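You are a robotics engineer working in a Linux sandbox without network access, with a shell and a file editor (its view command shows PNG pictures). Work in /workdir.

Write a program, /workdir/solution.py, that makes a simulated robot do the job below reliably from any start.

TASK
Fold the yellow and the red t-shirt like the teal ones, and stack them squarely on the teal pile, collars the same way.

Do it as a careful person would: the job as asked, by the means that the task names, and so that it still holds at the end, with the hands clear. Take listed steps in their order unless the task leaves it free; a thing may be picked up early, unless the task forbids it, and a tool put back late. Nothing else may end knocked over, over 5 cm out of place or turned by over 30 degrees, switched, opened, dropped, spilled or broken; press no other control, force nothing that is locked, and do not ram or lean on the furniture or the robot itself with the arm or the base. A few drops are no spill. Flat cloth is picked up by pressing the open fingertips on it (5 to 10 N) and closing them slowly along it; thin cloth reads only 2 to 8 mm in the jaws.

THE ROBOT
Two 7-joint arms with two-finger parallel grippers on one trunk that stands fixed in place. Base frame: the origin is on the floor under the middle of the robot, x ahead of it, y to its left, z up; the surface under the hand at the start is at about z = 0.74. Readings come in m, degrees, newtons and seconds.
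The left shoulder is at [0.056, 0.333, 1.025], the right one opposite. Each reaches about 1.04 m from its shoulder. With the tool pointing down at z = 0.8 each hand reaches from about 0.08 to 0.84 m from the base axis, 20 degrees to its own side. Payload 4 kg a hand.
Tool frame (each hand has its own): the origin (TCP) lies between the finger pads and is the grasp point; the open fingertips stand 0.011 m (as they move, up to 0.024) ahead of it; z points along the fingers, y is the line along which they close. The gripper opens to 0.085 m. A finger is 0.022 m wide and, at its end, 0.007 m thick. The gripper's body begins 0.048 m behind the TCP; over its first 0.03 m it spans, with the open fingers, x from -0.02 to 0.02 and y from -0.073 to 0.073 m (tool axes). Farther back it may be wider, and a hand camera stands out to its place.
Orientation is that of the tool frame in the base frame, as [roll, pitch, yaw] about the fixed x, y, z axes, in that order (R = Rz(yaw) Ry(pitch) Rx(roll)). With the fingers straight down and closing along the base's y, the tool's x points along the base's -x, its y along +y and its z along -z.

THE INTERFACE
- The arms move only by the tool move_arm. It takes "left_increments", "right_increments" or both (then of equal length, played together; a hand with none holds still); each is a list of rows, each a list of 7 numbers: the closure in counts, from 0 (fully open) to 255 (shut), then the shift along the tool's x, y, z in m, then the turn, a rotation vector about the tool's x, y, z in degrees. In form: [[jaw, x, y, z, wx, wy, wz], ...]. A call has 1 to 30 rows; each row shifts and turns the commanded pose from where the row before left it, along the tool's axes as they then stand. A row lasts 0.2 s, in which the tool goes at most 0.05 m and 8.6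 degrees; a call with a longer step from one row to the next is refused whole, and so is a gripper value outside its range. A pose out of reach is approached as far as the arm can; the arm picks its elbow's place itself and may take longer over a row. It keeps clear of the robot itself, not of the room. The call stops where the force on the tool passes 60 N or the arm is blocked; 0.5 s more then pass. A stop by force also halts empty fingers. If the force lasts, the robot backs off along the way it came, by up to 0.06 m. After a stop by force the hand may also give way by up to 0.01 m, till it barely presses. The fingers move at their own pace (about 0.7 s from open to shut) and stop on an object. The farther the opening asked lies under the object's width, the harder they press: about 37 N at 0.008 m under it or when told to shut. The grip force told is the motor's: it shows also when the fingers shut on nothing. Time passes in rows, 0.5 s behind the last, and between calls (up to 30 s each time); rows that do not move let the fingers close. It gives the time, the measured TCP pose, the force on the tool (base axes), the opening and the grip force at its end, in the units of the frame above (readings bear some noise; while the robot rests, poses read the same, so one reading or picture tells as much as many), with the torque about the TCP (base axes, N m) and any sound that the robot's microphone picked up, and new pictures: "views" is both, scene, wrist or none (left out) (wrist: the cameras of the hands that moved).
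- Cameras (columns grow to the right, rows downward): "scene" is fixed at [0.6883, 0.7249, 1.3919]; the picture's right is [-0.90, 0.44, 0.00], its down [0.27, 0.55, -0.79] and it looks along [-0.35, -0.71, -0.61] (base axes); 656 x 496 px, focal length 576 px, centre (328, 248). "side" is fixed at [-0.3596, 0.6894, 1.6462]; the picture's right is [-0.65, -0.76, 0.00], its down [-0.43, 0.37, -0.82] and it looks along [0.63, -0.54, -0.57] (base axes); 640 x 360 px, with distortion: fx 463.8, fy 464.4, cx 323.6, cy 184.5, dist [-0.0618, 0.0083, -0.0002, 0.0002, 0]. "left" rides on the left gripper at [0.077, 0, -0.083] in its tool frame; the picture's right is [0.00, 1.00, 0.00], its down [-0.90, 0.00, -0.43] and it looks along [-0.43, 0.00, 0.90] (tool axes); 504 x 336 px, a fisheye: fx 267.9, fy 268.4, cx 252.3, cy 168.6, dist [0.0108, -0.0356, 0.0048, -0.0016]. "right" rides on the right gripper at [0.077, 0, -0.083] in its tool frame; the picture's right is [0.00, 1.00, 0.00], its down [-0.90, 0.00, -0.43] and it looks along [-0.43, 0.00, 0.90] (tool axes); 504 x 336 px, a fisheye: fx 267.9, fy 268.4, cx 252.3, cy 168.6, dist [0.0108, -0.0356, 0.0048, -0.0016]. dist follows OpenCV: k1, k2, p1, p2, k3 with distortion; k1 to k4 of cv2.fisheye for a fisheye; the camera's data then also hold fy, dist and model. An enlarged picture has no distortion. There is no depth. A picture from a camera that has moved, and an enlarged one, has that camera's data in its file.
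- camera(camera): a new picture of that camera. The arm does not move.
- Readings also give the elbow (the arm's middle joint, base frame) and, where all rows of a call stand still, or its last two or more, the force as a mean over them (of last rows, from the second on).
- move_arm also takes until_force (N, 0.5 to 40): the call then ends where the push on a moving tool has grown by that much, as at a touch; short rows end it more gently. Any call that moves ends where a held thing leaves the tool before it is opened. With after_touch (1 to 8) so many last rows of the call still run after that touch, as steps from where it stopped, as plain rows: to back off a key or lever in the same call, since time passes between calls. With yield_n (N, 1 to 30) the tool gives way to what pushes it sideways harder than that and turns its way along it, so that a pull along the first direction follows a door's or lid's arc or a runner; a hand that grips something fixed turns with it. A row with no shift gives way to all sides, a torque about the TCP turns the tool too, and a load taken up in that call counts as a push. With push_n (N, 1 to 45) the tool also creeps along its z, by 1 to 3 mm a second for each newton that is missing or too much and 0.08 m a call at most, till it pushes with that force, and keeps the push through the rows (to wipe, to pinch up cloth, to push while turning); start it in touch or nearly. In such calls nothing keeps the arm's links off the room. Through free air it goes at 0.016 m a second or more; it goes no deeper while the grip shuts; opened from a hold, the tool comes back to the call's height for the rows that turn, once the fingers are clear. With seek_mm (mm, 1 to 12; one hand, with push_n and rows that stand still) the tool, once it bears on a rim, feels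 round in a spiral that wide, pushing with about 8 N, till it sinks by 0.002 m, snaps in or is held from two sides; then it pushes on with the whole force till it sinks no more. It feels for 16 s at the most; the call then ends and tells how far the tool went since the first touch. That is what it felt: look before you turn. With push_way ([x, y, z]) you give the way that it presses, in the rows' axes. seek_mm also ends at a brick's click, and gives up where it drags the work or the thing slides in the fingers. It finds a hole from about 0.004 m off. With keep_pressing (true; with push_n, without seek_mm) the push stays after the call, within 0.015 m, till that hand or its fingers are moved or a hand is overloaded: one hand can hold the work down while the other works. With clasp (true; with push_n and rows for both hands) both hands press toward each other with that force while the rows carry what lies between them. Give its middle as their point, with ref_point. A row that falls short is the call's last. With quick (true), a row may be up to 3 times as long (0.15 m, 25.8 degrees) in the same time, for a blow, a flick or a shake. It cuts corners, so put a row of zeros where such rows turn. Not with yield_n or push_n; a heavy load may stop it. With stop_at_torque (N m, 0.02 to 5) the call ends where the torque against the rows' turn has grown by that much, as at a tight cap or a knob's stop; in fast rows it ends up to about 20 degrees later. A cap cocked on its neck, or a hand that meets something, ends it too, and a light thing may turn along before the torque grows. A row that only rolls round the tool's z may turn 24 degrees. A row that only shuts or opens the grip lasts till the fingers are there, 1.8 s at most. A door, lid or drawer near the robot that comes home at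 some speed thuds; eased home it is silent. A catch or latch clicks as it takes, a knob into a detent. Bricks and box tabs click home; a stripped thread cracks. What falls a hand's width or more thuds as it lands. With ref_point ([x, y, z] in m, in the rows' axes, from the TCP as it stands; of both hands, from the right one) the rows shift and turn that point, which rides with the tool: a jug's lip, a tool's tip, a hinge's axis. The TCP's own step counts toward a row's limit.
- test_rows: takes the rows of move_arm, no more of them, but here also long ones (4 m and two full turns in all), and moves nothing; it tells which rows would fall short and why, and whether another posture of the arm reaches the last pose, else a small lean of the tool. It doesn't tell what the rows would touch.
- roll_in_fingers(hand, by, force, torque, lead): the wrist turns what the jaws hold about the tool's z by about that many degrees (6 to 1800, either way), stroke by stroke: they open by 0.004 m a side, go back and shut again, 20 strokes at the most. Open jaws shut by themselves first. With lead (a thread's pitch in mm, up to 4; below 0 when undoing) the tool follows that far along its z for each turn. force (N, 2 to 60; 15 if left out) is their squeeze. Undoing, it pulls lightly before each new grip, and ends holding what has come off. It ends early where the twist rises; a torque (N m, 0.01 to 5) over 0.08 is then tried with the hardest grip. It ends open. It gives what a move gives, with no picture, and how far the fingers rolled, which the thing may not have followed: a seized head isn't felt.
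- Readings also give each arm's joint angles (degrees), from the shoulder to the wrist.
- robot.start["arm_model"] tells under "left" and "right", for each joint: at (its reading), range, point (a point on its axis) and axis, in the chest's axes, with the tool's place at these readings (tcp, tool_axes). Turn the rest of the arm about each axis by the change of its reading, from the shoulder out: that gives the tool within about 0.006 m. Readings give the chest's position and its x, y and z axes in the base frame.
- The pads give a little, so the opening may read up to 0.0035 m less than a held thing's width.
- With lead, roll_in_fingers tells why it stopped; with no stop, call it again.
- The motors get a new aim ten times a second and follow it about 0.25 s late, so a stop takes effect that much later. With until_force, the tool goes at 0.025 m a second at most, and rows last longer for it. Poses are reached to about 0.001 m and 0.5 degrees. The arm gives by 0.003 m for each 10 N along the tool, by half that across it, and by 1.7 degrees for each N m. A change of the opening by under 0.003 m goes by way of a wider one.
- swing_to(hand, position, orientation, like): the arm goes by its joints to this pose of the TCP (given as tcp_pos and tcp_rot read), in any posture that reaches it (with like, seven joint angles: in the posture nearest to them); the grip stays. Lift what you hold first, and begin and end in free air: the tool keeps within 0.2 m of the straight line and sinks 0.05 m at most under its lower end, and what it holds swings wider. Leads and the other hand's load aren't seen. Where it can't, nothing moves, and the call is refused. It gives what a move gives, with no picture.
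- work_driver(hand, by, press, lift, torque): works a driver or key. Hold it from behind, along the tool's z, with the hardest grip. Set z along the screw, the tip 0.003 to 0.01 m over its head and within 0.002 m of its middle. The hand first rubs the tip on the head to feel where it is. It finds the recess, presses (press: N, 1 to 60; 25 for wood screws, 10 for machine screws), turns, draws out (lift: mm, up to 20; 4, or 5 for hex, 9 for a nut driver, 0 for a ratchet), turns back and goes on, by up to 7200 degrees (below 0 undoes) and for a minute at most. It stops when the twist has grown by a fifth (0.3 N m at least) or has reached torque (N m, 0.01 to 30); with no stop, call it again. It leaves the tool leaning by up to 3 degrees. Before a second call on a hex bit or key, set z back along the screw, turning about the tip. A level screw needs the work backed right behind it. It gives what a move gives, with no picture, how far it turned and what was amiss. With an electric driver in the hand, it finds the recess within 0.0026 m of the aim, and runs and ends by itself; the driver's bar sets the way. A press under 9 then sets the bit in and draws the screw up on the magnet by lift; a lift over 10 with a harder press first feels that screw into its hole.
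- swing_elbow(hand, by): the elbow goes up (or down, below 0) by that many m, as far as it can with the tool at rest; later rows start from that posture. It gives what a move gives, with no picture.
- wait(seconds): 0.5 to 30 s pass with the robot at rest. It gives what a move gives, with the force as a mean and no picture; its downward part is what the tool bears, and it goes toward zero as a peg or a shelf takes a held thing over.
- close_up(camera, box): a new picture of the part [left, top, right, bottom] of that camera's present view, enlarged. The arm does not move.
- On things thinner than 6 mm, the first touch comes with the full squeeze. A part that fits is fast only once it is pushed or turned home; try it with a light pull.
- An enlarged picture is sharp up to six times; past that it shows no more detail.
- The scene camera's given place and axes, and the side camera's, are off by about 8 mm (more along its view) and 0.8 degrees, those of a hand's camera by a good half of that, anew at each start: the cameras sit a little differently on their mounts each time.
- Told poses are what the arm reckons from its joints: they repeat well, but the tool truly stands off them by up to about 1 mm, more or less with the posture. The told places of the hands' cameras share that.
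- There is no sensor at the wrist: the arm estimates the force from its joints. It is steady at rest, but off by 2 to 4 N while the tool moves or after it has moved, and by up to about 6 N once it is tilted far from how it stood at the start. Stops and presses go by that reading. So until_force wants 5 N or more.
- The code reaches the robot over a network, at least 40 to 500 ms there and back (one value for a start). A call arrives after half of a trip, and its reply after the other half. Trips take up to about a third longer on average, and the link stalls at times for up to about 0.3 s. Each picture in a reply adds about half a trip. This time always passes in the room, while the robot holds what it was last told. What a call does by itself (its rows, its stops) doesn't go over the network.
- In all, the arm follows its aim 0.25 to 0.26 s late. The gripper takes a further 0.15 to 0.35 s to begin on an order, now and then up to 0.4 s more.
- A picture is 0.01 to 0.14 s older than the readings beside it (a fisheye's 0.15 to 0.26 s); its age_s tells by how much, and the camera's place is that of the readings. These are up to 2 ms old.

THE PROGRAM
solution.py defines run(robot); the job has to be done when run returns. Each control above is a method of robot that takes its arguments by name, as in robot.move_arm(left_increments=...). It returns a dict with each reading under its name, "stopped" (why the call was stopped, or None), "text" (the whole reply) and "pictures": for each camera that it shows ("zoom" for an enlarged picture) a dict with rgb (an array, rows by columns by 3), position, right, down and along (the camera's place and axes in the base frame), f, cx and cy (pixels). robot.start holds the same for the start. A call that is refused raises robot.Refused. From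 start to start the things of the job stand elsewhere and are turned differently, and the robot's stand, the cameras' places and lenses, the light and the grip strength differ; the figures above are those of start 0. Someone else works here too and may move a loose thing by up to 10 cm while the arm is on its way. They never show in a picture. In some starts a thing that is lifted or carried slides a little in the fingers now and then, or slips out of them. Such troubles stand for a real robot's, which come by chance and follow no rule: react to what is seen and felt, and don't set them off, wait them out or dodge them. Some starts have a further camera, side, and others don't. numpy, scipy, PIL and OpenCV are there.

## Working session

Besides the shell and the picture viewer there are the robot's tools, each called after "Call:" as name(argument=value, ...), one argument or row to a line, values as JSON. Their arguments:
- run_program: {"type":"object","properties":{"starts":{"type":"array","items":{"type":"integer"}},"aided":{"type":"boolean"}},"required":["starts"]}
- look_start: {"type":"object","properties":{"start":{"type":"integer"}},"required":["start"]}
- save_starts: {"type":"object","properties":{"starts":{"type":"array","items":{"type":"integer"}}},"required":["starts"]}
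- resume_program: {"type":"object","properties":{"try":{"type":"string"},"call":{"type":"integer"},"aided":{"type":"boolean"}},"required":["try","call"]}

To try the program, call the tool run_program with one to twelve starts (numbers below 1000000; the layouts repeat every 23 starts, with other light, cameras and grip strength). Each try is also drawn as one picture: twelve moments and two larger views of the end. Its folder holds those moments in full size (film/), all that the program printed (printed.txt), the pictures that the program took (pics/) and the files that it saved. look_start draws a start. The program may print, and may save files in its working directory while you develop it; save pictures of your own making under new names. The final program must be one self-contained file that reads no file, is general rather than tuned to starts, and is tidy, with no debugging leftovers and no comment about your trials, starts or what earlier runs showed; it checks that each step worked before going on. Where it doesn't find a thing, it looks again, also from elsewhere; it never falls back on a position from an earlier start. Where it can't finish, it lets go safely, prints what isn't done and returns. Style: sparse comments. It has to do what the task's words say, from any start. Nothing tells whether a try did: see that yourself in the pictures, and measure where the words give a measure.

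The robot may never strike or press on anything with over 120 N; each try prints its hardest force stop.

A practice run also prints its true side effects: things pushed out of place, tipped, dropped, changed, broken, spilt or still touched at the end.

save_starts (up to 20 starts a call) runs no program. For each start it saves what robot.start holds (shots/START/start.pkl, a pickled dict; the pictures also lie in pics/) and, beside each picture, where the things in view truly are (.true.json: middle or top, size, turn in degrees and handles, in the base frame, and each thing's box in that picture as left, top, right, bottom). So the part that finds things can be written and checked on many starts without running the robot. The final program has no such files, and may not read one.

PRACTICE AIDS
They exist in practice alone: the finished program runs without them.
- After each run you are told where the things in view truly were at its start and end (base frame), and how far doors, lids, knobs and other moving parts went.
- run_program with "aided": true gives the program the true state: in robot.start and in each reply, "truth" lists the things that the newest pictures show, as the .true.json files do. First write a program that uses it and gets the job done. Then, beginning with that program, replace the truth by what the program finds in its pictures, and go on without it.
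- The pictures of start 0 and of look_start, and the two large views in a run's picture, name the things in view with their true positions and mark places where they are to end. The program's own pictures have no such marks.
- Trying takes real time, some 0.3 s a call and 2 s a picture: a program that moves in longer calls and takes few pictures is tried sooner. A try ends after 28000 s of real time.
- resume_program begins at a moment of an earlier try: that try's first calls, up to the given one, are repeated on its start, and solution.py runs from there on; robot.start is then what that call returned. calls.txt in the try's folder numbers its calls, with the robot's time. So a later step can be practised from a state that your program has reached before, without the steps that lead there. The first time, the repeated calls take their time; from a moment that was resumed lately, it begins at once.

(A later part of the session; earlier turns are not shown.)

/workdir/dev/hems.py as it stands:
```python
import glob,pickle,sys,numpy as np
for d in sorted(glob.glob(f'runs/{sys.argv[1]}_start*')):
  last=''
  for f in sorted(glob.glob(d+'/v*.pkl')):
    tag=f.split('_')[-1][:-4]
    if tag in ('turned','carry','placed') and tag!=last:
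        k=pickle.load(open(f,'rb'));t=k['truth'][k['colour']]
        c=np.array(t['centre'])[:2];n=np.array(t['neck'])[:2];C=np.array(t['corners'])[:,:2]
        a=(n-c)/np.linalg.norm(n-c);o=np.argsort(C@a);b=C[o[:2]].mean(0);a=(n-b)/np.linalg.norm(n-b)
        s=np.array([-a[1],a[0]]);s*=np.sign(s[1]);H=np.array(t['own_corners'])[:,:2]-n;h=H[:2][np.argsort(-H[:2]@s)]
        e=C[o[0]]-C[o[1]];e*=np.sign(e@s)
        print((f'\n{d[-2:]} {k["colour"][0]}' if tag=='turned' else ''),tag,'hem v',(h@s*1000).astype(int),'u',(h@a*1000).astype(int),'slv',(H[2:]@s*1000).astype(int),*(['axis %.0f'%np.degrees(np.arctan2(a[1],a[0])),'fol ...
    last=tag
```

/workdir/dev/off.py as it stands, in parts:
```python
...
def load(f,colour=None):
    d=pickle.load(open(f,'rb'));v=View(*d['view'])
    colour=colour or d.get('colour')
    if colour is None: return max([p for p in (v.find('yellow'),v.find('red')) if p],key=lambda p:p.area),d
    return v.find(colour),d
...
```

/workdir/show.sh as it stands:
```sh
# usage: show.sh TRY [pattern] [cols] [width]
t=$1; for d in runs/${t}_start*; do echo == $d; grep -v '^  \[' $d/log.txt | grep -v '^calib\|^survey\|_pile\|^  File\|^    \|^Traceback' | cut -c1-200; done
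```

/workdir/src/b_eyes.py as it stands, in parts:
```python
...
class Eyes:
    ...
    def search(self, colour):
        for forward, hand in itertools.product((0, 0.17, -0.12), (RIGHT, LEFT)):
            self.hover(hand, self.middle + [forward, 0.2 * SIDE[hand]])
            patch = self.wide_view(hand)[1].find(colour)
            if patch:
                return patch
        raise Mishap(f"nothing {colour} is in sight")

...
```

```bash
cd /workdir && sh show.sh 028 | grep "==\|_carry\|_turned\|^slant\|_placed" | sed 's/np.float64//g' | cut -c1-130
```

```text
== runs/028_start24
SHOW v17_turned yellow call 226 size [0.438, 0.182, 0.011, -0.006] angle -157.454 top 0.772
SHOW v27_turned yellow call 357 size [0.435, 0.17, 0.01, 0.008] angle 159.597 top 0.774
SHOW v28_carry yellow call 367 size [0.223, 0.173, 0.008] top 0.779
slant 42 {'left': (0.004774038759883114), 'right': (-0.004335047968284248)} {'left': (-0.06657097514242044), 'right': (0.065207505
SHOW v31_placed yellow call 384 size [0.221, 0.182, 0.009, 0.004] off [-0.002, 0.009] turn 3.009 pile [0.435, -0.385, 0.795] top 0
SHOW v32_placed yellow call 406 size [0.224, 0.182, 0.011, 0.004] off [-0.005, 0.009] turn 2.34 pile [0.435, -0.385, 0.795] top 0.
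SHOW v41_turned red call 504 size [0.432, 0.174, 0.006, 0.002] angle 158.888 top 0.769
SHOW v42_carry red call 514 size [0.22, 0.177, 0.002] top 0.778
slant 44 {'left': (0.0034378802639020182), 'right': (0.00041881477604770536)} {'left': (-0.06786564077077498), 'right': (0.0686558
SHOW v45_placed red call 531 size [0.211, 0.176, 0.003, 0.012] off [-0.015, -0.004] turn -0.094 pile [0.435, -0.385, 0.795] top 0.
SHOW v46_placed red call 553 size [0.214, 0.176, 0.004, 0.014] off [-0.021, -0.006] turn -0.491 pile [0.435, -0.385, 0.795] top 0.
SHOW v61_turned red call 738 size [0.435, 0.184, 0.012, -0.03] angle -156.915 top 0.77
SHOW v62_carry red call 748 size [0.223, 0.193, 0.007] top 0.787
slant 42 {'left': (-0.002299055310978358), 'right': (0.0017889029791852064)} {'left': (-0.07098025277952344), 'right': (0.07507521
SHOW v65_placed red call 765 size [0.215, 0.185, 0.006, 0.012] off [-0.007, -0.001] turn -1.628 pile [0.435, -0.385, 0.795] top 0.
SHOW v66_placed red call 787 size [0.218, 0.184, 0.008, 0.006] off [-0.011, -0.001] turn -0.826 pile [0.435, -0.385, 0.795] top 0.
== runs/028_start26
SHOW v08_turned yellow call 118 size [0.45, 0.192, 0.006, -0.006] angle 160.097 top 0.781
SHOW v09_carry yellow call 128 size [0.221, 0.193, 0.005] top 0.782
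slant 40 {'left': (0.0011642753850733298), 'right': (0.003881166281028128)} {'left': (-0.07603593023978317), 'right': (0.077105803
SHOW v12_placed yellow call 145 size [0.237, 0.188, 0.005, 0.02] off [0.005, -0.003] turn -2.58 pile [0.436, -0.384, 1.431] top 0.
SHOW v13_placed yellow call 167 size [0.244, 0.189, 0.005, 0.024] off [0.005, -0.001] turn -2.295 pile [0.436, -0.384, 1.431] top 
== runs/028_start30
SHOW v10_turned yellow call 142 size [0.438, 0.172, 0.016, -0.008] angle 160.252 top 0.766
SHOW v11_carry yellow call 152 size [0.225, 0.178, 0.013] top 0.777
slant 40 {'left': (0.0015211327474718124), 'right': (-0.0016748049995993525)} {'left': (-0.06626466445613666), 'right': (0.0679917
SHOW v14_placed yellow call 169 size [0.22, 0.189, 0.018, -0.006] off [-0.003, 0.004] turn 1.867 pile [0.334, -0.384, 1.454] top 0
SHOW v15_placed yellow call 191 size [0.222, 0.188, 0.017, -0.006] off [-0.004, 0.004] turn 1.595 pile [0.334, -0.384, 1.454] top 
SHOW v23_turned red call 277 size [0.435, 0.17, 0.01, -0.004] angle 160.512 top 0.779
SHOW v24_carry red call 287 size [0.228, 0.171, 0.004] top 0.782
slant 40 {'left': (0.001490522037079225), 'right': (0.000575866439689828)} {'left': (-0.06628338986948948), 'right': (0.0671452615
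SHOW v27_placed red call 304 size [0.212, 0.171, 0.003, 0.008] off [-0.015, -0.002] turn -0.533 pile [0.334, -0.384, 1.454] top 0.
SHOW v28_placed red call 326 size [0.216, 0.171, 0.005, 0.008] off [-0.017, -0.003] turn -0.316 pile [0.334, -0.384, 1.454] top 0.
== runs/028_start31
SHOW v07_turned yellow call 106 size [0.44, 0.173, 0.011, 0.016] angle 159.854 top 0.773
SHOW v08_carry yellow call 116 size [0.222, 0.178, 0.006] top 0.793
slant 40 {'left': (0.0044197655020385114), 'right': (-0.0027931697247022412)} {'left': (-0.06591353265957048), 'right': (0.0670792
SHOW v11_placed yellow call 133 size [0.23, 0.179, 0.008, -0.01] off [0.003, 0.002] turn 2.277 pile [0.387, -0.336, 1.53] top 0.82
SHOW v12_placed yellow call 155 size [0.234, 0.18, 0.008, -0.01] off [0.001, 0.002] turn 2.428 pile [0.387, -0.336, 1.53] top 0.81
SHOW v22_turned red call 262 size [0.44, 0.173, 0.009, 0.002] angle 159.76 top 0.772
SHOW v23_carry red call 272 size [0.22, 0.177, 0.004] top 0.786
slant 40 {'left': (-0.0008995185466151617), 'right': (0.005833421482342411)} {'left': (-0.06632622401478722), 'right': (0.06962982
SHOW v26_placed red call 289 size [0.217, 0.176, 0.005, 0.006] off [0.001, -0.005] turn 1.678 pile [0.387, -0.336, 1.53] top 0.844
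SHOW v27_placed red call 311 size [0.219, 0.175, 0.007, 0.0] off [-0.002, -0.008] turn 2.273 pile [0.387, -0.336, 1.53] top 0.837
== runs/028_start33
SHOW v12_turned yellow call 167 size [0.44, 0.177, 0.013, -0.016] angle -158.094 top 0.766
SHOW v13_carry yellow call 177 size [0.22, 0.191, 0.009] top 0.776
slant 42 {'left': (0.00015921820531467583), 'right': (-0.0016099638697701238)} {'left': (-0.06738335904513862), 'right': (0.071313
SHOW v16_placed yellow call 194 size [0.222, 0.188, 0.01, 0.01] off [0.003, -0.003] turn -2.409 pile [0.436, -0.384, 0.518] top 0.
SHOW v17_placed yellow call 216 size [0.228, 0.188, 0.01, 0.008] off [0.002, -0.002] turn -2.737 pile [0.436, -0.384, 0.518] top 0
SHOW v25_turned red call 302 size [0.435, 0.177, 0.013, 0.002] angle 159.415 top 0.775
SHOW v26_carry red call 312 size [0.221, 0.179, 0.006] top 0.782
slant 44 {'left': (0.006595584211231364), 'right': (-0.0016677019210335068)} {'left': (-0.07399208428619963), 'right': (0.07291861
SHOW v29_placed red call 329 size [0.215, 0.178, 0.006, -0.004] off [-0.011, 0.004] turn 0.503 pile [0.436, -0.384, 0.518] top 0.8
SHOW v30_placed red call 351 size [0.22, 0.179, 0.004, -0.004] off [-0.014, 0.004] turn 1.765 pile [0.436, -0.384, 0.518] top 0.83
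== runs/028_start38
SHOW v08_turned yellow call 99 size [0.438, 0.18, 0.009, -0.004] angle 163.126 top 0.776
SHOW v09_carry yellow call 109 size [0.217, 0.186, 0.004] top 0.78
slant 46 {'left': (-0.0002382519316479239), 'right': (4.582193931092582e-05)} {'left': (-0.0708788195280835), 'right': (0.07337487
SHOW v12_placed yellow call 126 size [0.243, 0.183, 0.008, -0.016] off [0.003, -0.003] turn -0.318 pile [0.383, -0.489, 3.949] top
SHOW v13_placed yellow call 147 size [0.247, 0.183, 0.007, -0.014] off [0.002, -0.001] turn -0.678 pile [0.383, -0.489, 3.949] top
SHOW v26_turned yellow call 285 size [0.445, 0.182, 0.017, -0.024] angle -154.142 top 0.771
SHOW v27_carry yellow call 295 size [0.233, 0.196, 0.004] top 0.786
slant 44 {'left': (0.004032136694711108), 'right': (-0.0011237428226254357)} {'left': (-0.07781723654523365), 'right': (0.08003541
SHOW v30_placed yellow call 311 size [0.227, 0.203, 0.009, 0.014] off [0.007, -0.001] turn -3.05 pile [0.386, -0.492, 4.26] top 0.
SHOW v31_placed yellow call 332 size [0.229, 0.203, 0.009, 0.02] off [0.005, -0.002] turn -3.646 pile [0.386, -0.492, 4.26] top 0.
SHOW v39_turned red call 415 size [0.434, 0.195, 0.009, 0.018] angle 162.24 top 0.771
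SHOW v40_carry red call 427 size [0.226, 0.194, 0.01] top 0.78
slant 46 {'left': (0.005836660616827947), 'right': (-0.0001948625806415311)} {'left': (-0.07890137156275118), 'right': (0.08357184
SHOW v43_placed red call 444 size [0.219, 0.2, 0.007, -0.026] off [-0.003, 0.002] turn 4.815 pile [0.386, -0.492, 4.26] top 0.839
SHOW v44_placed red call 466 size [0.222, 0.199, 0.005, -0.022] off [-0.007, -0.0] turn 3.74 pile [0.386, -0.492, 4.26] top 0.835
== runs/028_start41
SHOW v12_turned yellow call 166 size [0.433, 0.171, 0.008, 0.004] angle 158.488 top 0.767
SHOW v13_carry yellow call 176 size [0.22, 0.173, 0.004] top 0.784
slant 44 {'left': (0.00129232574170074), 'right': (-0.001970180804893794)} {'left': (-0.0680401031642607), 'right': (0.06355185502
SHOW v16_placed yellow call 193 size [0.217, 0.181, 0.005, -0.002] off [0.001, 0.003] turn 0.91 pile [0.485, -0.334, 0.707] top 0.
SHOW v17_placed yellow call 215 size [0.219, 0.181, 0.004, 0.0] off [0.001, 0.003] turn 0.806 pile [0.485, -0.334, 0.707] top 0.81
== runs/028_start43
SHOW v11_turned yellow call 145 size [0.437, 0.175, 0.01, -0.004] angle 162.41 top 0.772
SHOW v12_carry yellow call 155 size [0.222, 0.181, 0.005] top 0.794
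slant 44 {'left': (-0.0009133751654312023), 'right': (0.0033619079258351238)} {'left': (-0.06734668819157547), 'right': (0.0689596
SHOW v15_placed yellow call 172 size [0.222, 0.182, 0.008, 0.004] off [-0.004, -0.002] turn -1.331 pile [0.38, -0.487, 4.466] top 
SHOW v16_placed yellow call 193 size [0.223, 0.183, 0.007, 0.004] off [-0.005, -0.002] turn -1.511 pile [0.38, -0.487, 4.466] top 
SHOW v28_turned red call 324 size [0.436, 0.176, 0.01, 0.004] angle 162.382 top 0.772
SHOW v29_carry red call 336 size [0.231, 0.178, 0.008] top 0.783
slant 46 {'left': (0.0052716035297605554), 'right': (-0.0026545348138966914)} {'left': (-0.0752824276719267), 'right': (0.06711014
SHOW v32_placed red call 353 size [0.206, 0.174, 0.006, -0.006] off [-0.01, 0.012] turn 3.016 pile [0.38, -0.487, 4.466] top 0.844
SHOW v33_placed red call 374 size [0.209, 0.175, 0.005, 0.002] off [-0.016, 0.012] turn 0.324 pile [0.38, -0.487, 4.466] top 0.836
SHOW v46_turned red call 516 size [0.444, 0.174, 0.01, -0.008] angle -153.718 top 0.767
SHOW v47_carry red call 526 size [0.23, 0.181, 0.008] top 0.783
slant 46 {'left': (0.004382678972728804), 'right': (-0.0015605324423612283)} {'left': (-0.06679742089984606), 'right': (0.07607599
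SHOW v50_placed red call 542 size [0.211, 0.176, 0.006, 0.004] off [-0.02, 0.005] turn 6.97 pile [0.38, -0.487, 4.466] top 0.842
SHOW v51_placed red call 564 size [0.213, 0.179, 0.007, 0.002] off [-0.023, 0.005] turn 6.843 pile [0.38, -0.487, 4.466] top 0.836
```

```bash
cd /workdir && cat > tiles.py <<'E'
import glob,cv2,numpy as np,sys,re
t,pat,w=sys.argv[1],sys.argv[2],int(sys.argv[3]);sel=sys.argv[4:]
fs=[f for f in sorted(glob.glob(f'runs/{t}_*/v*.jpg')) if re.search(pat,f) and (not sel or f.split('/')[1].split('start')[1] in sel)]
if pat=='placed':
    num=lambda f:(f.split('/')[1],int(f.split('/v')[1].split('_')[0]));S={num(f) for f in fs}
    fs=[f for f in fs if (num(f)[0],num(f)[1]+1) not in S]
ims=[];n=1920//w
for f in fs:
    im=cv2.resize(cv2.imread(f),(w,w),interpolation=cv2.INTER_AREA);lab=f.split('start')[1][:-4]
    cv2.putText(im,lab,(3,14),0,0.45,(0,0,0),3);cv2.putText(im,lab,(3,14),0,0.45,(255,255,255),1);ims.append(im)
n=min(n,len(ims))
while len(ims)%n: ims.append(ims[0]*0)
cv2.imwrite('tmp/m.png',np.vstack([np.hstack(ims[i:i+n]) for i in range(0,len(ims),n)]))
E
python3 tiles.py 028 hang 320; python3 - <<'E'
import glob,pickle
for s in (38,43):
  for f in sorted(glob.glob(f'/workdir/runs/028_start{s}/v*_pile.pkl')):
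    k=pickle.load(open(f,'rb'));print(f[-22:],k['centre'].round(3),round(k.get('angle',0),1),[(t['centre'][:2],t['yaw']) for n,t in k['truth'].items() if 'fold' in n])
E
```

```text
8_start38/v01_pile.pkl [ 0.385 -0.736] 0 [([0.385, -0.735], -89.0), ([0.395, -0.731], -91.0)]
8_start38/v02_pile.pkl [ 0.383 -0.489] 3.9 [([0.383, -0.487], -87.0), ([0.394, -0.487], -88.0)]
8_start38/v10_pile.pkl [ 0.383 -0.489] 3.9 [([0.383, -0.487], -87.0), ([0.394, -0.487], -88.0)]
8_start38/v28_pile.pkl [ 0.386 -0.492] 4.3 [([0.383, -0.487], -87.0), ([0.394, -0.487], -88.0)]
8_start38/v41_pile.pkl [ 0.388 -0.493] 0.8 [([0.383, -0.487], -87.0), ([0.394, -0.487], -88.0)]
8_start38/v46_pile.pkl [ 0.392 -0.735] 4.4 [([0.388, -0.723], -88.0), ([0.396, -0.701], -88.0)]
8_start43/v01_pile.pkl [ 0.384 -0.635] 0 [([0.385, -0.635], -89.0), ([0.395, -0.63], -91.0)]
8_start43/v02_pile.pkl [ 0.38  -0.487] 5.1 [([0.382, -0.486], -86.0), ([0.394, -0.486], -87.0)]
8_start43/v13_pile.pkl [ 0.38  -0.487] 4.5 [([0.382, -0.486], -86.0), ([0.394, -0.486], -87.0)]
8_start43/v30_pile.pkl [ 0.376 -0.489] 2.9 [([0.382, -0.486], -86.0), ([0.394, -0.486], -87.0)]
8_start43/v48_pile.pkl [ 0.376 -0.489] 4.4 [([0.382, -0.486], -86.0), ([0.394, -0.486], -87.0)]
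8_start43/v53_pile.pkl [ 0.444 -0.638] 12.8 [([0.379, -0.625], -89.0), ([0.391, -0.622], -89.0)]
```

View /workdir/tmp/m.png

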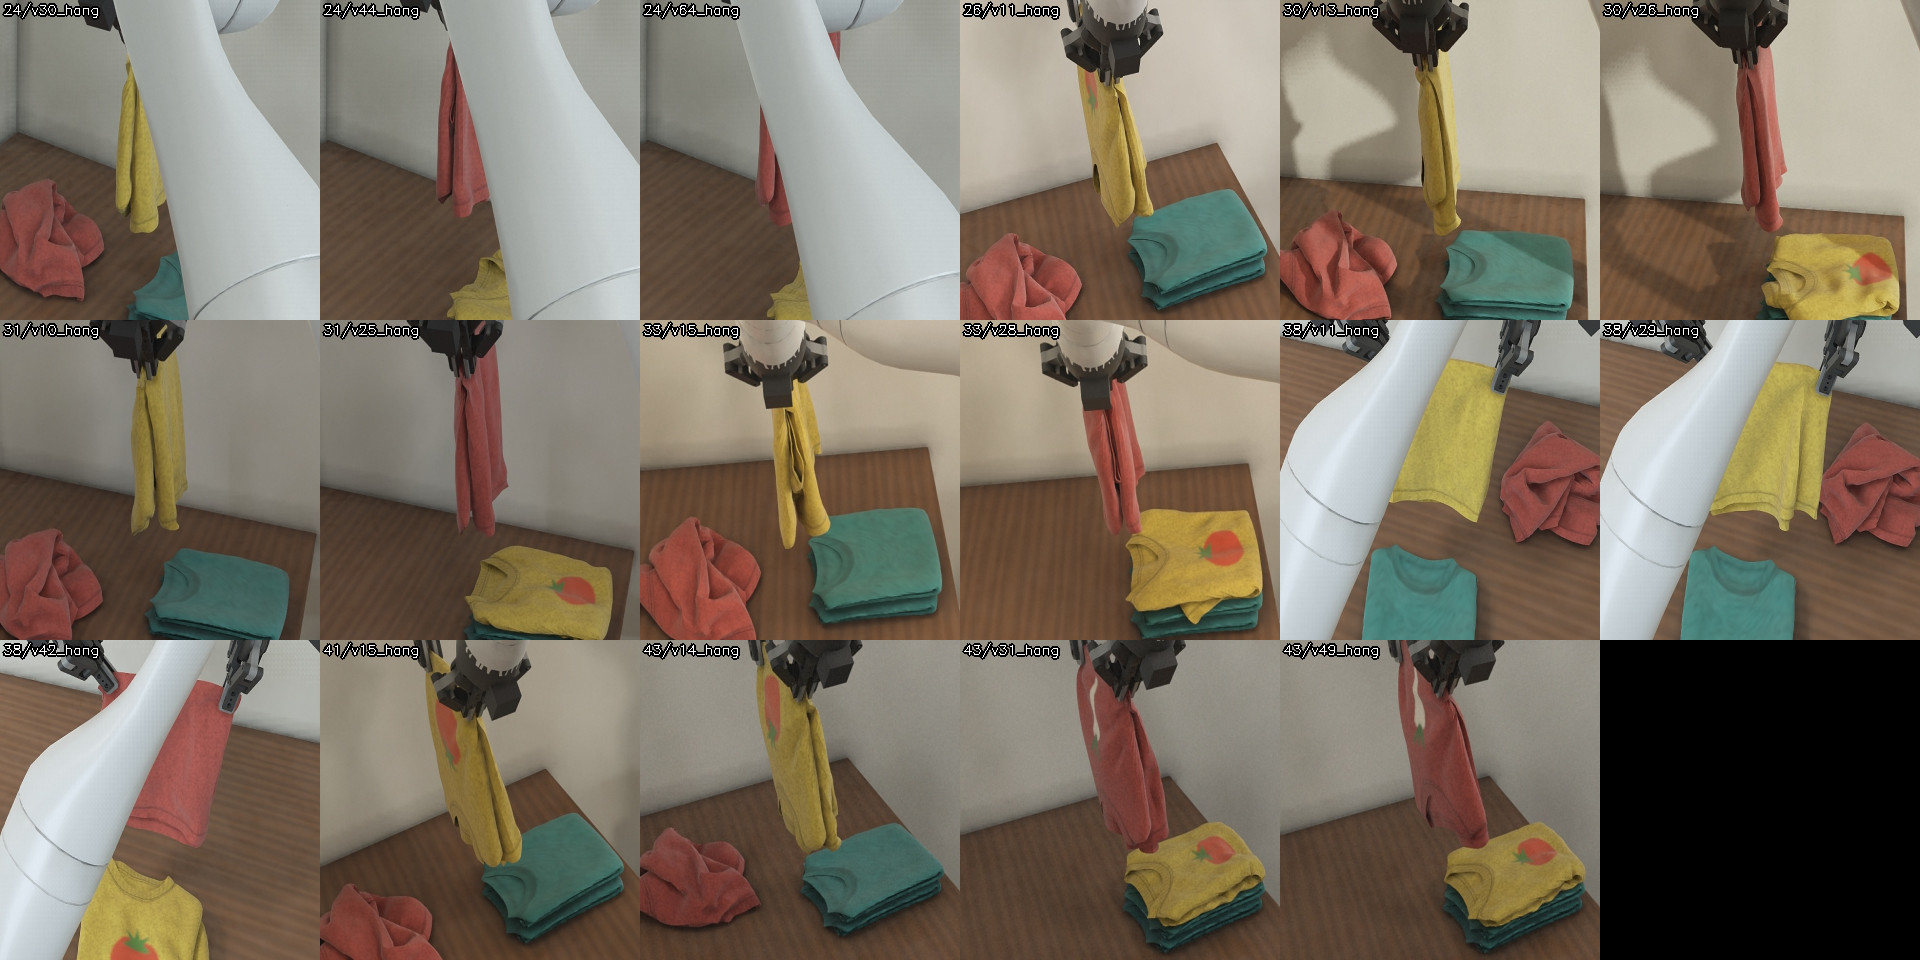

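```bash
cd /workdir && cat > dev/tuck.py <<'E'
import glob,pickle,sys,numpy as np,re
for t in sys.argv[1:]:
 for d in sorted(glob.glob(f'runs/{t}_start*')):
  loop=None;lines=[]
  for l in open(d+'/log.txt'):
    if l.startswith('misfit'): loop=l.split()[1],l.split()[3]
    if l.startswith('SHOW') and '_fold' in l: lines.append(l.split()[1])
    if l.startswith('SHOW') and '_strip' in l:
        out=[]
        for n in lines[-2:]+[l.split()[1]]:
            k=pickle.load(open(f'{d}/{n}.pkl','rb'));t=k['truth'][k['colour']]
            if 'frame' in k and not out: fr=k['frame'];sg=k['sign']
            a=np.radians(fr[2]);A=np.array([[np.cos(a),np.sin(a)],[np.sin(a)*sg,-np.cos(a)*sg]])
            S=(np.array(t['own_corners'])[2:,:2]-fr[:2])@A.T
            if not out: i=np.argmax(S[:,1])
            out.append((S[i]*1000).astype(int))
            if 'flaps' in k: fl=(k['flaps']*1000).astype(int),(k['lines_']*1000).astype(int)
        print(d[-2:],n,k['colour'][0],loop,'tip',out[0],'->',out[2],'other',(S[1-i]*1000).astype(int),'flap2',*fl,'neck',int((np.array(t['neck'])[:2]-fr[:2])@A[1]*1000))
E
python3 dev/tuck.py 028; python3 tiles.py 028 strip 320
```

```text
24 v16_strip y ('5.210999965667725', '0.193') tip [307 170] -> [344  70] other [331  58] flap2 [68 92] [57 55] neck 19
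24 v26_strip y ('6.185999870300293', '0.165') tip [343 123] -> [344  97] other [341  62] flap2 [50 66] [57 63] neck 19
24 v40_strip r ('6.169000148773193', '0.175') tip [336 128] -> [353  74] other [329  51] flap2 [77 76] [48 58] neck 11
24 v60_strip r ('6.189000129699707', '0.172') tip [332 114] -> [348  90] other [319  61] flap2 [60 69] [59 60] neck 5
26 v07_strip y ('7.132999897003174', '0.183') tip [300 203] -> [335  71] other [339  56] flap2 [65 92] [51 66] neck 18
30 v09_strip y ('4.077000141143799', '0.167') tip [329 136] -> [341 112] other [333  70] flap2 [67 63] [50 61] neck 14
30 v22_strip r ('6.2779998779296875', '0.182') tip [342 145] -> [363  53] other [315  27] flap2 [74 79] [45 61] neck -1
31 v06_strip y ('6.890999794006348', '0.206') tip [285 201] -> [339  71] other [330  54] flap2 [48 82] [58 60] neck 24
31 v21_strip r ('5.978000164031982', '0.187') tip [302 180] -> [351  57] other [307  47] flap2 [80 77] [43 63] neck -4
33 v11_strip y ('5.535999774932861', '0.162') tip [311 139] -> [341  97] other [336  59] flap2 [79 70] [41 71] neck 25
33 v24_strip r ('6.169000148773193', '0.175') tip [352 114] -> [353  79] other [303  46] flap2 [87 73] [45 60] neck -2
38 v07_strip y ('6.211999893188477', '0.206') tip [310 188] -> [323  17] other [306  38] flap2 [48 96] [65 58] neck 12
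38 v25_strip y ('6.802000045776367', '0.177') tip [304 154] -> [324  72] other [342  56] flap2 [55 84] [60 64] neck 27
38 v38_strip r ('7.343999862670898', '0.182') tip [327 135] -> [359  71] other [311  48] flap2 [77 78] [57 59] neck -11
41 v11_strip y ('6.0980000495910645', '0.173') tip [334 133] -> [352  90] other [341  67] flap2 [65 74] [59 57] neck 20
43 v10_strip y ('6.076000213623047', '0.172') tip [291 160] -> [325  91] other [343  68] flap2 [72 74] [52 61] neck 18
43 v27_strip r ('4.14300012588501', '0.192') tip [310 198] -> [341  50] other [341  55] flap2 [56 88] [54 62] neck 12
43 v45_strip r ('5.300000190734863', '0.182') tip [355 140] -> [365  88] other [324  60] flap2 [58 79] [57 60] neck 19
```

View /workdir/tmp/m.png

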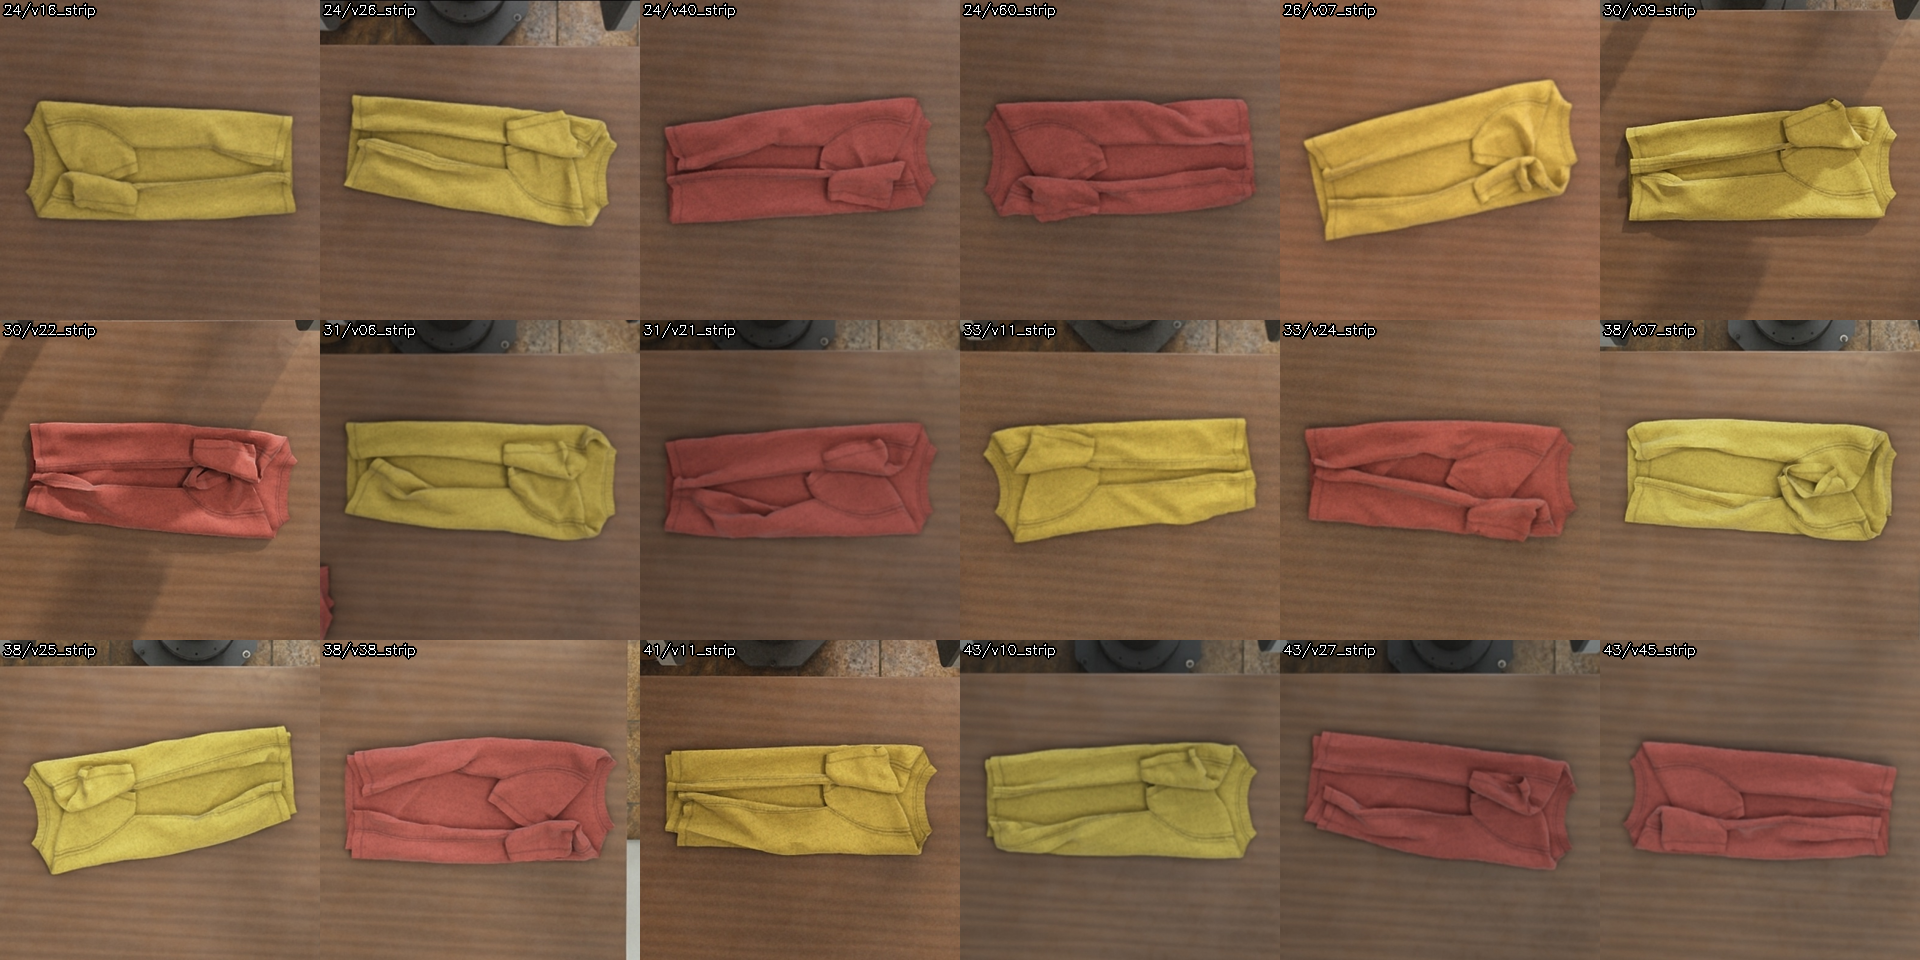

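```bash
cd /workdir && python3 dev/hems.py 025 | cut -d'|' -f2,3; echo; for d in runs/028_*; do echo $d; grep -v '^  \[' $d/log.txt | grep -A3 "^slant" | grep pinch | tr '\n' ';'; echo;  grep -v '^  \[' $d/log.txt | grep -B4 "not in the fingers" | grep -v "^fit\|^misfit\|REFUSED" | cut -c1-40 | tr '\n' ';'; echo; done; python3 tiles.py 028 carry 320
```

```text
 carry hem v [ 36 -11] u [37 35] slv [-81 -58] | placed hem v [ 51 -35] u [12  5] slv [-89 -59] axis 3 fold 5 
 carry hem v [ 57 -76] u [20 48] slv [-86 -61] | placed hem v [ 64 -87] u [1 2] slv [-94 -33] axis 6 fold 5 
 carry hem v [ 45 -14] u [25 34] slv [-64 -50] | placed hem v [105 -19] u [ -6 -15] slv [-72 -42] axis -4 fold 1 
 carry hem v [ 46 -16] u [21 25] slv [-59 -44] | placed hem v [ 63 -57] u [ -4 -10] slv [-68 -38] axis 2 fold 4 

 carry hem v [ 43 -31] u [17 37] slv [-67 -58] | placed hem v [ 54 -56] u [ 1 -7] slv [-108  -45] axis 5 fold 6 
 carry hem v [ 26 -13] u [45 44] slv [54 61] | placed hem v [ 67 -33] u [ 2 24] slv [57 58] axis -1 fold 4 
 carry hem v [35 -3] u [24 12] slv [-54 -50] | placed hem v [ 64 -19] u [  0 -13] slv [-43 -40] axis 2 fold 4 
 carry hem v [29 -8] u [26 36] slv [-46 -55] | placed hem v [ 73 -34] u [-6 -1] slv [-61 -56] axis 2 fold 6 
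 carry hem v [ 48 -10] u [25 34] slv [-69 -42] | placed hem v [106 -40] u [-9  3] slv [-75 -27] axis -3 fold 2 
 carry hem v [ 54 -42] u [-5 -8] slv [51 40] | placed hem v [139 -42] u [-83 -37] slv [39 88] axis -8 fold -3 
 carry hem v [ 41 -34] u [32 43] slv [-88 -43] |

runs/028_start24
pinch 7.9 7.6;pinch 7.9 6.8;pinch 7.6 7.9;
SHOW v16_strip yellow call 217 top 0.776;SHOW v17_turned yellow call 226 size [0.;pinch 4.3 0.0;pinch 0.0;MISHAP! the cloth is not in the fingers;--;SHOW v20_side yellow call 271 flip False;pinch 0.0 2.3;pinch 0.0;MISHAP the cloth is not in the fingers;--;SHOW v51_lay red call 604 flip False top;pinch 2.9 0.0;pinch 1.6;MISHAP the cloth is not in the fingers;--;SHOW v53_lay red call 631 flip False top;pinch 5.6 0.0;pinch 0.7;MISHAP the cloth is not in the fingers;--;SHOW v56_side red call 676 flip False to;pinch 0.7 3.6;pinch 0.0;MISHAP the cloth is not in the fingers;
runs/028_start26
pinch 6.9 6.9;
SHOW v18_side red call 227 flip False to;pinch 2.7 2.4;span 0.403;MISHAP the cloth is not in the fingers;--;SHOW v20_side red call 271 flip False to;pinch 2.4 0.0;pinch 0.9;MISHAP the cloth is not in the fingers;
runs/028_start30
pinch 8.1 7.7;pinch 8.4 7.1;

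runs/028_start31
pinch 8.8 8.0;pinch 9.5 7.7;

runs/028_start33
pinch 7.6 7.6;pinch 8.8 7.2;
SHOW v05_side yellow call 89 flip False ;pinch 3.6 2.9;MISHAP the cloth is not in the fingers;
runs/028_start38
pinch 6.8 7.6;pinch 7.2 6.8;pinch 7.2 7.2;

runs/028_start41
pinch 7.6 6.7;
SHOW v23_side red call 284 flip False to;pinch 3.9 2.5;MISHAP the cloth is not in the fingers;--;SHOW v25_lay red call 309 flip False top;pinch 2.8 0.0;pinch 0.0;MISHAP the cloth is not in the fingers;
runs/028_start43
pinch 8.0 6.4;pinch 7.7 6.4;pinch 8.0 6.7;
```

View /workdir/tmp/m.png

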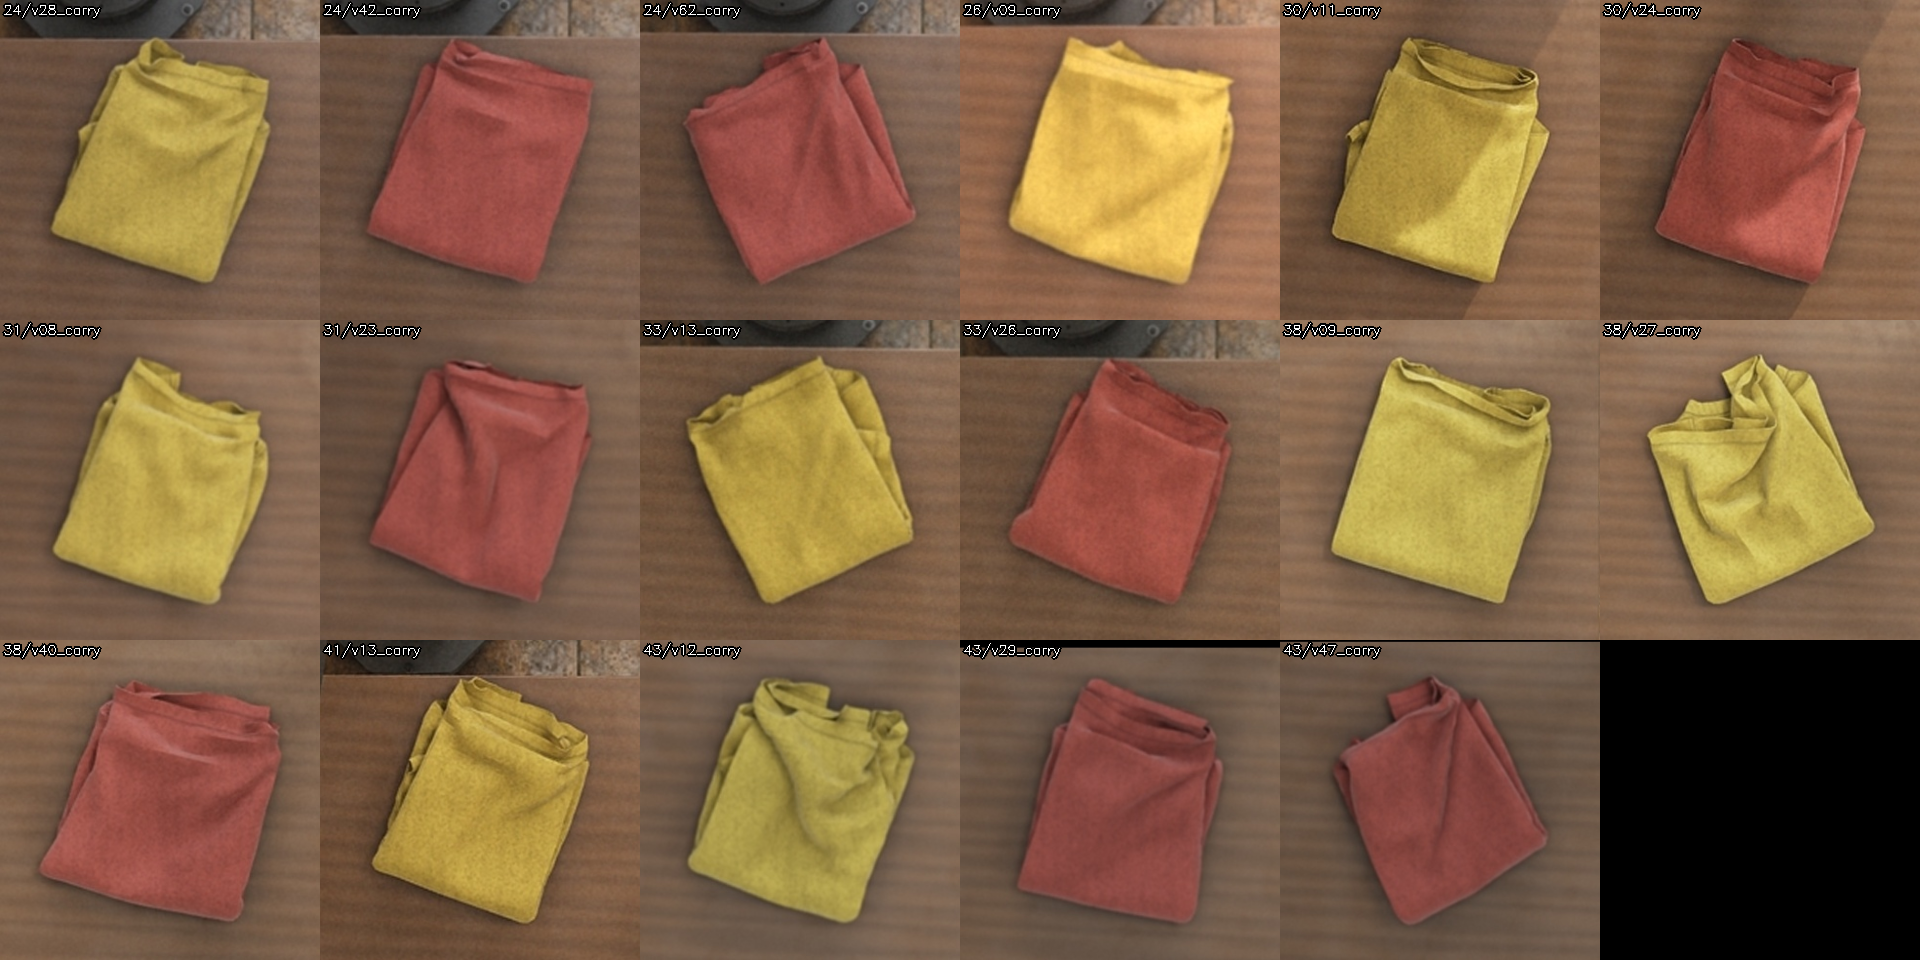

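```bash
cd /workdir && cat > dev/pinches.py <<'E'
import glob,sys,re,numpy as np
np.set_printoptions(suppress=True,precision=3,linewidth=200)
R=[]
for t in sys.argv[1:]:
 for d in sorted(glob.glob(f'runs/{t}_start*')):
  L=open(d+'/log.txt').read().split('\n');tag=''
  for i,l in enumerate(L):
    if l.startswith('SHOW'): tag=l.split()[1];n=0
    if l.startswith('pinch'):
        n+=1
        p=next(x for x in L[i-1::-1] if x.startswith('  ['))
        for m in re.finditer(r'([lr]) \[([^\]]*)\] e\[([^\]]*)\] w(\S+) F\[([^\]]*)\] q\[([^\]]*)\]',p):
            f=lambda s:np.array(s.split(),float);pos=f(m[2]);r=np.hypot(pos[0]-.056,pos[1]-(.333 if m[1]=='l' else -.333))
            R.append((float(m[4]),r,f(m[5])[2],f(m[3])[2],m[1]=='l',n))
            if float(m[4])<1.8: print(t,d[-2:],tag,n,m[1],pos,'r %.2f'%r,'e',f(m[3]),'w',m[4],'F',f(m[5]),'q',f(m[6]).astype(int))
R=np.array(R)
for h in (1,0):
 for a in np.arange(.2,.9,.1):
  s=R[(R[:,1]>a)&(R[:,1]<=a+.1)&(R[:,4]==h)&(R[:,5]==1)]
  if len(s): print('LR'[1-h],'%.1f'%a,len(s),'miss',(s[:,0]<1.8).sum(),'Fz %.1f +- %.1f'%(s[:,2].mean(),s[:,2].std()),'ez %.1f'%s[:,3].mean())
E
python3 dev/pinches.py 028; grep -h ^survey runs/028*/log.txt
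```

```text
028 24 v17_turned 1 r [0.743 0.088 0.768] r 0.81 e [0. 0. 2.] w 0.0 F [ 0. -1.  4.] q [ 24  76 -13  28   1  60 -94]
028 24 v17_turned 2 r [0.732 0.083 0.767] r 0.79 e [0. 0. 1.] w 0.0 F [0. 0. 2.] q [ 24  75 -12  30   1  61 -94]
028 24 v20_side 1 l [ 0.786 -0.003  0.767] r 0.80 e [ 0. -1.  2.] w 0.0 F [2. 0. 4.] q [ 22  76 -14  27  14  62 -57]
028 24 v20_side 2 l [0.781 0.007 0.767] r 0.79 e [0. 0. 1.] w 0.0 F [ 1. -1.  3.] q [ 21  76 -13  27  14  64 -56]
028 24 v51_lay 1 r [0.758 0.015 0.768] r 0.78 e [2. 0. 3.] w 0.0 F [2. 0. 2.] q [ 23  75 -16  28  17  65  69]
028 24 v51_lay 2 r [0.747 0.014 0.768] r 0.77 e [2. 0. 3.] w 1.6 F [ 0. -1.  6.] q [ 23  74 -16  30  17  66  69]
028 24 v53_lay 1 r [0.604 0.209 0.766] r 0.77 e [0. 0. 2.] w 0.0 F [ 0. -1.  4.] q [ 41  75 -17  29  18  67  82]
028 24 v53_lay 2 r [0.596 0.202 0.766] r 0.76 e [1. 0. 2.] w 0.7 F [0. 0. 5.] q [ 41  74 -17  30  18  69  82]
028 24 v56_side 1 l [ 0.799 -0.055  0.769] r 0.84 e [1. 0. 2.] w 0.7 F [3. 0. 4.] q [ 25  77 -13  26  14  55 -36]
028 24 v56_side 2 l [ 0.798 -0.044  0.768] r 0.83 e [ 0. -1.  2.] w 0.0 F [ 0. -1.  4.] q [ 24  76 -13  28  14  55 -35]
028 26 v20_side 1 r [ 0.747 -0.038  0.766] r 0.75 e [1. 0. 2.] w 0.0 F [2. 2. 5.] q [ 20  74 -15  30  15  70  87]
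028 26 v20_side 2 r [ 0.736 -0.042  0.766] r 0.74 e [0. 1. 2.] w 0.9 F [-2.  1.  5.] q [ 20  74 -15  29  15  73  88]
028 38 v39_turned 1 l [0.743 0.01  0.767] r 0.76 e [1. 0. 2.] w 0.0 F [2. 2. 3.] q [ 18  76 -13  26   2  72 -93]
028 41 v25_lay 1 r [ 0.849 -0.094  0.767] r 0.83 e [0. 1. 1.] w 0.0 F [1. 0. 0.] q [ 13  76 -16  28  17  55 -48]
028 41 v25_lay 2 r [ 0.854 -0.083  0.768] r 0.84 e [0. 1. 1.] w 0.0 F [0. 0. 1.] q [ 14  77 -15  27  16  54 -48]
028 43 v28_turned 1 l [ 0.737 -0.003  0.769] r 0.76 e [2. 0. 3.] w 1.6 F [1. 0. 5.] q [ 19  76 -15  27   3  71 -95]
028 43 v41_side 1 r [ 0.371 -0.204  0.766] r 0.34 e [-1.  0.  2.] w 1.6 F [ 0. -1.  7.] q [  7  36 -20 127  33  22  26]
L 0.2 7 miss 0 Fz 9.6 +- 2.1 ez 3.4
L 0.3 16 miss 0 Fz 7.2 +- 1.4 ez 2.2
L 0.4 39 miss 0 Fz 6.8 +- 2.0 ez 3.0
L 0.5 55 miss 0 Fz 6.3 +- 2.4 ez 3.1
L 0.6 42 miss 0 Fz 4.3 +- 1.5 ez 2.5
L 0.7 22 miss 2 Fz 3.5 +- 1.1 ez 2.5
L 0.8 2 miss 2 Fz 4.0 +- 0.0 ez 2.0
R 0.2 4 miss 0 Fz 8.8 +- 1.8 ez 2.8
R 0.3 15 miss 1 Fz 7.3 +- 1.1 ez 2.3
R 0.4 41 miss 0 Fz 7.1 +- 2.0 ez 3.1
R 0.5 65 miss 0 Fz 6.5 +- 2.1 ez 3.6
R 0.6 29 miss 0 Fz 4.8 +- 1.0 ez 3.2
R 0.7 24 miss 3 Fz 4.5 +- 1.2 ez 2.9
R 0.8 5 miss 2 Fz 3.6 +- 2.0 ez 2.2
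survey 0.74 0.041 [0.531, 0.039]
survey 0.74 0.04 [0.529, 0.042]
survey 0.74 0.041 [0.43, 0.04]
survey 0.74 0.041 [0.482, 0.088]
survey 0.74 0.04 [0.531, 0.04]
survey 0.74 0.039 [0.479, -0.06]
survey 0.74 0.04 [0.583, 0.09]
survey 0.74 0.041 [0.479, -0.058]
```

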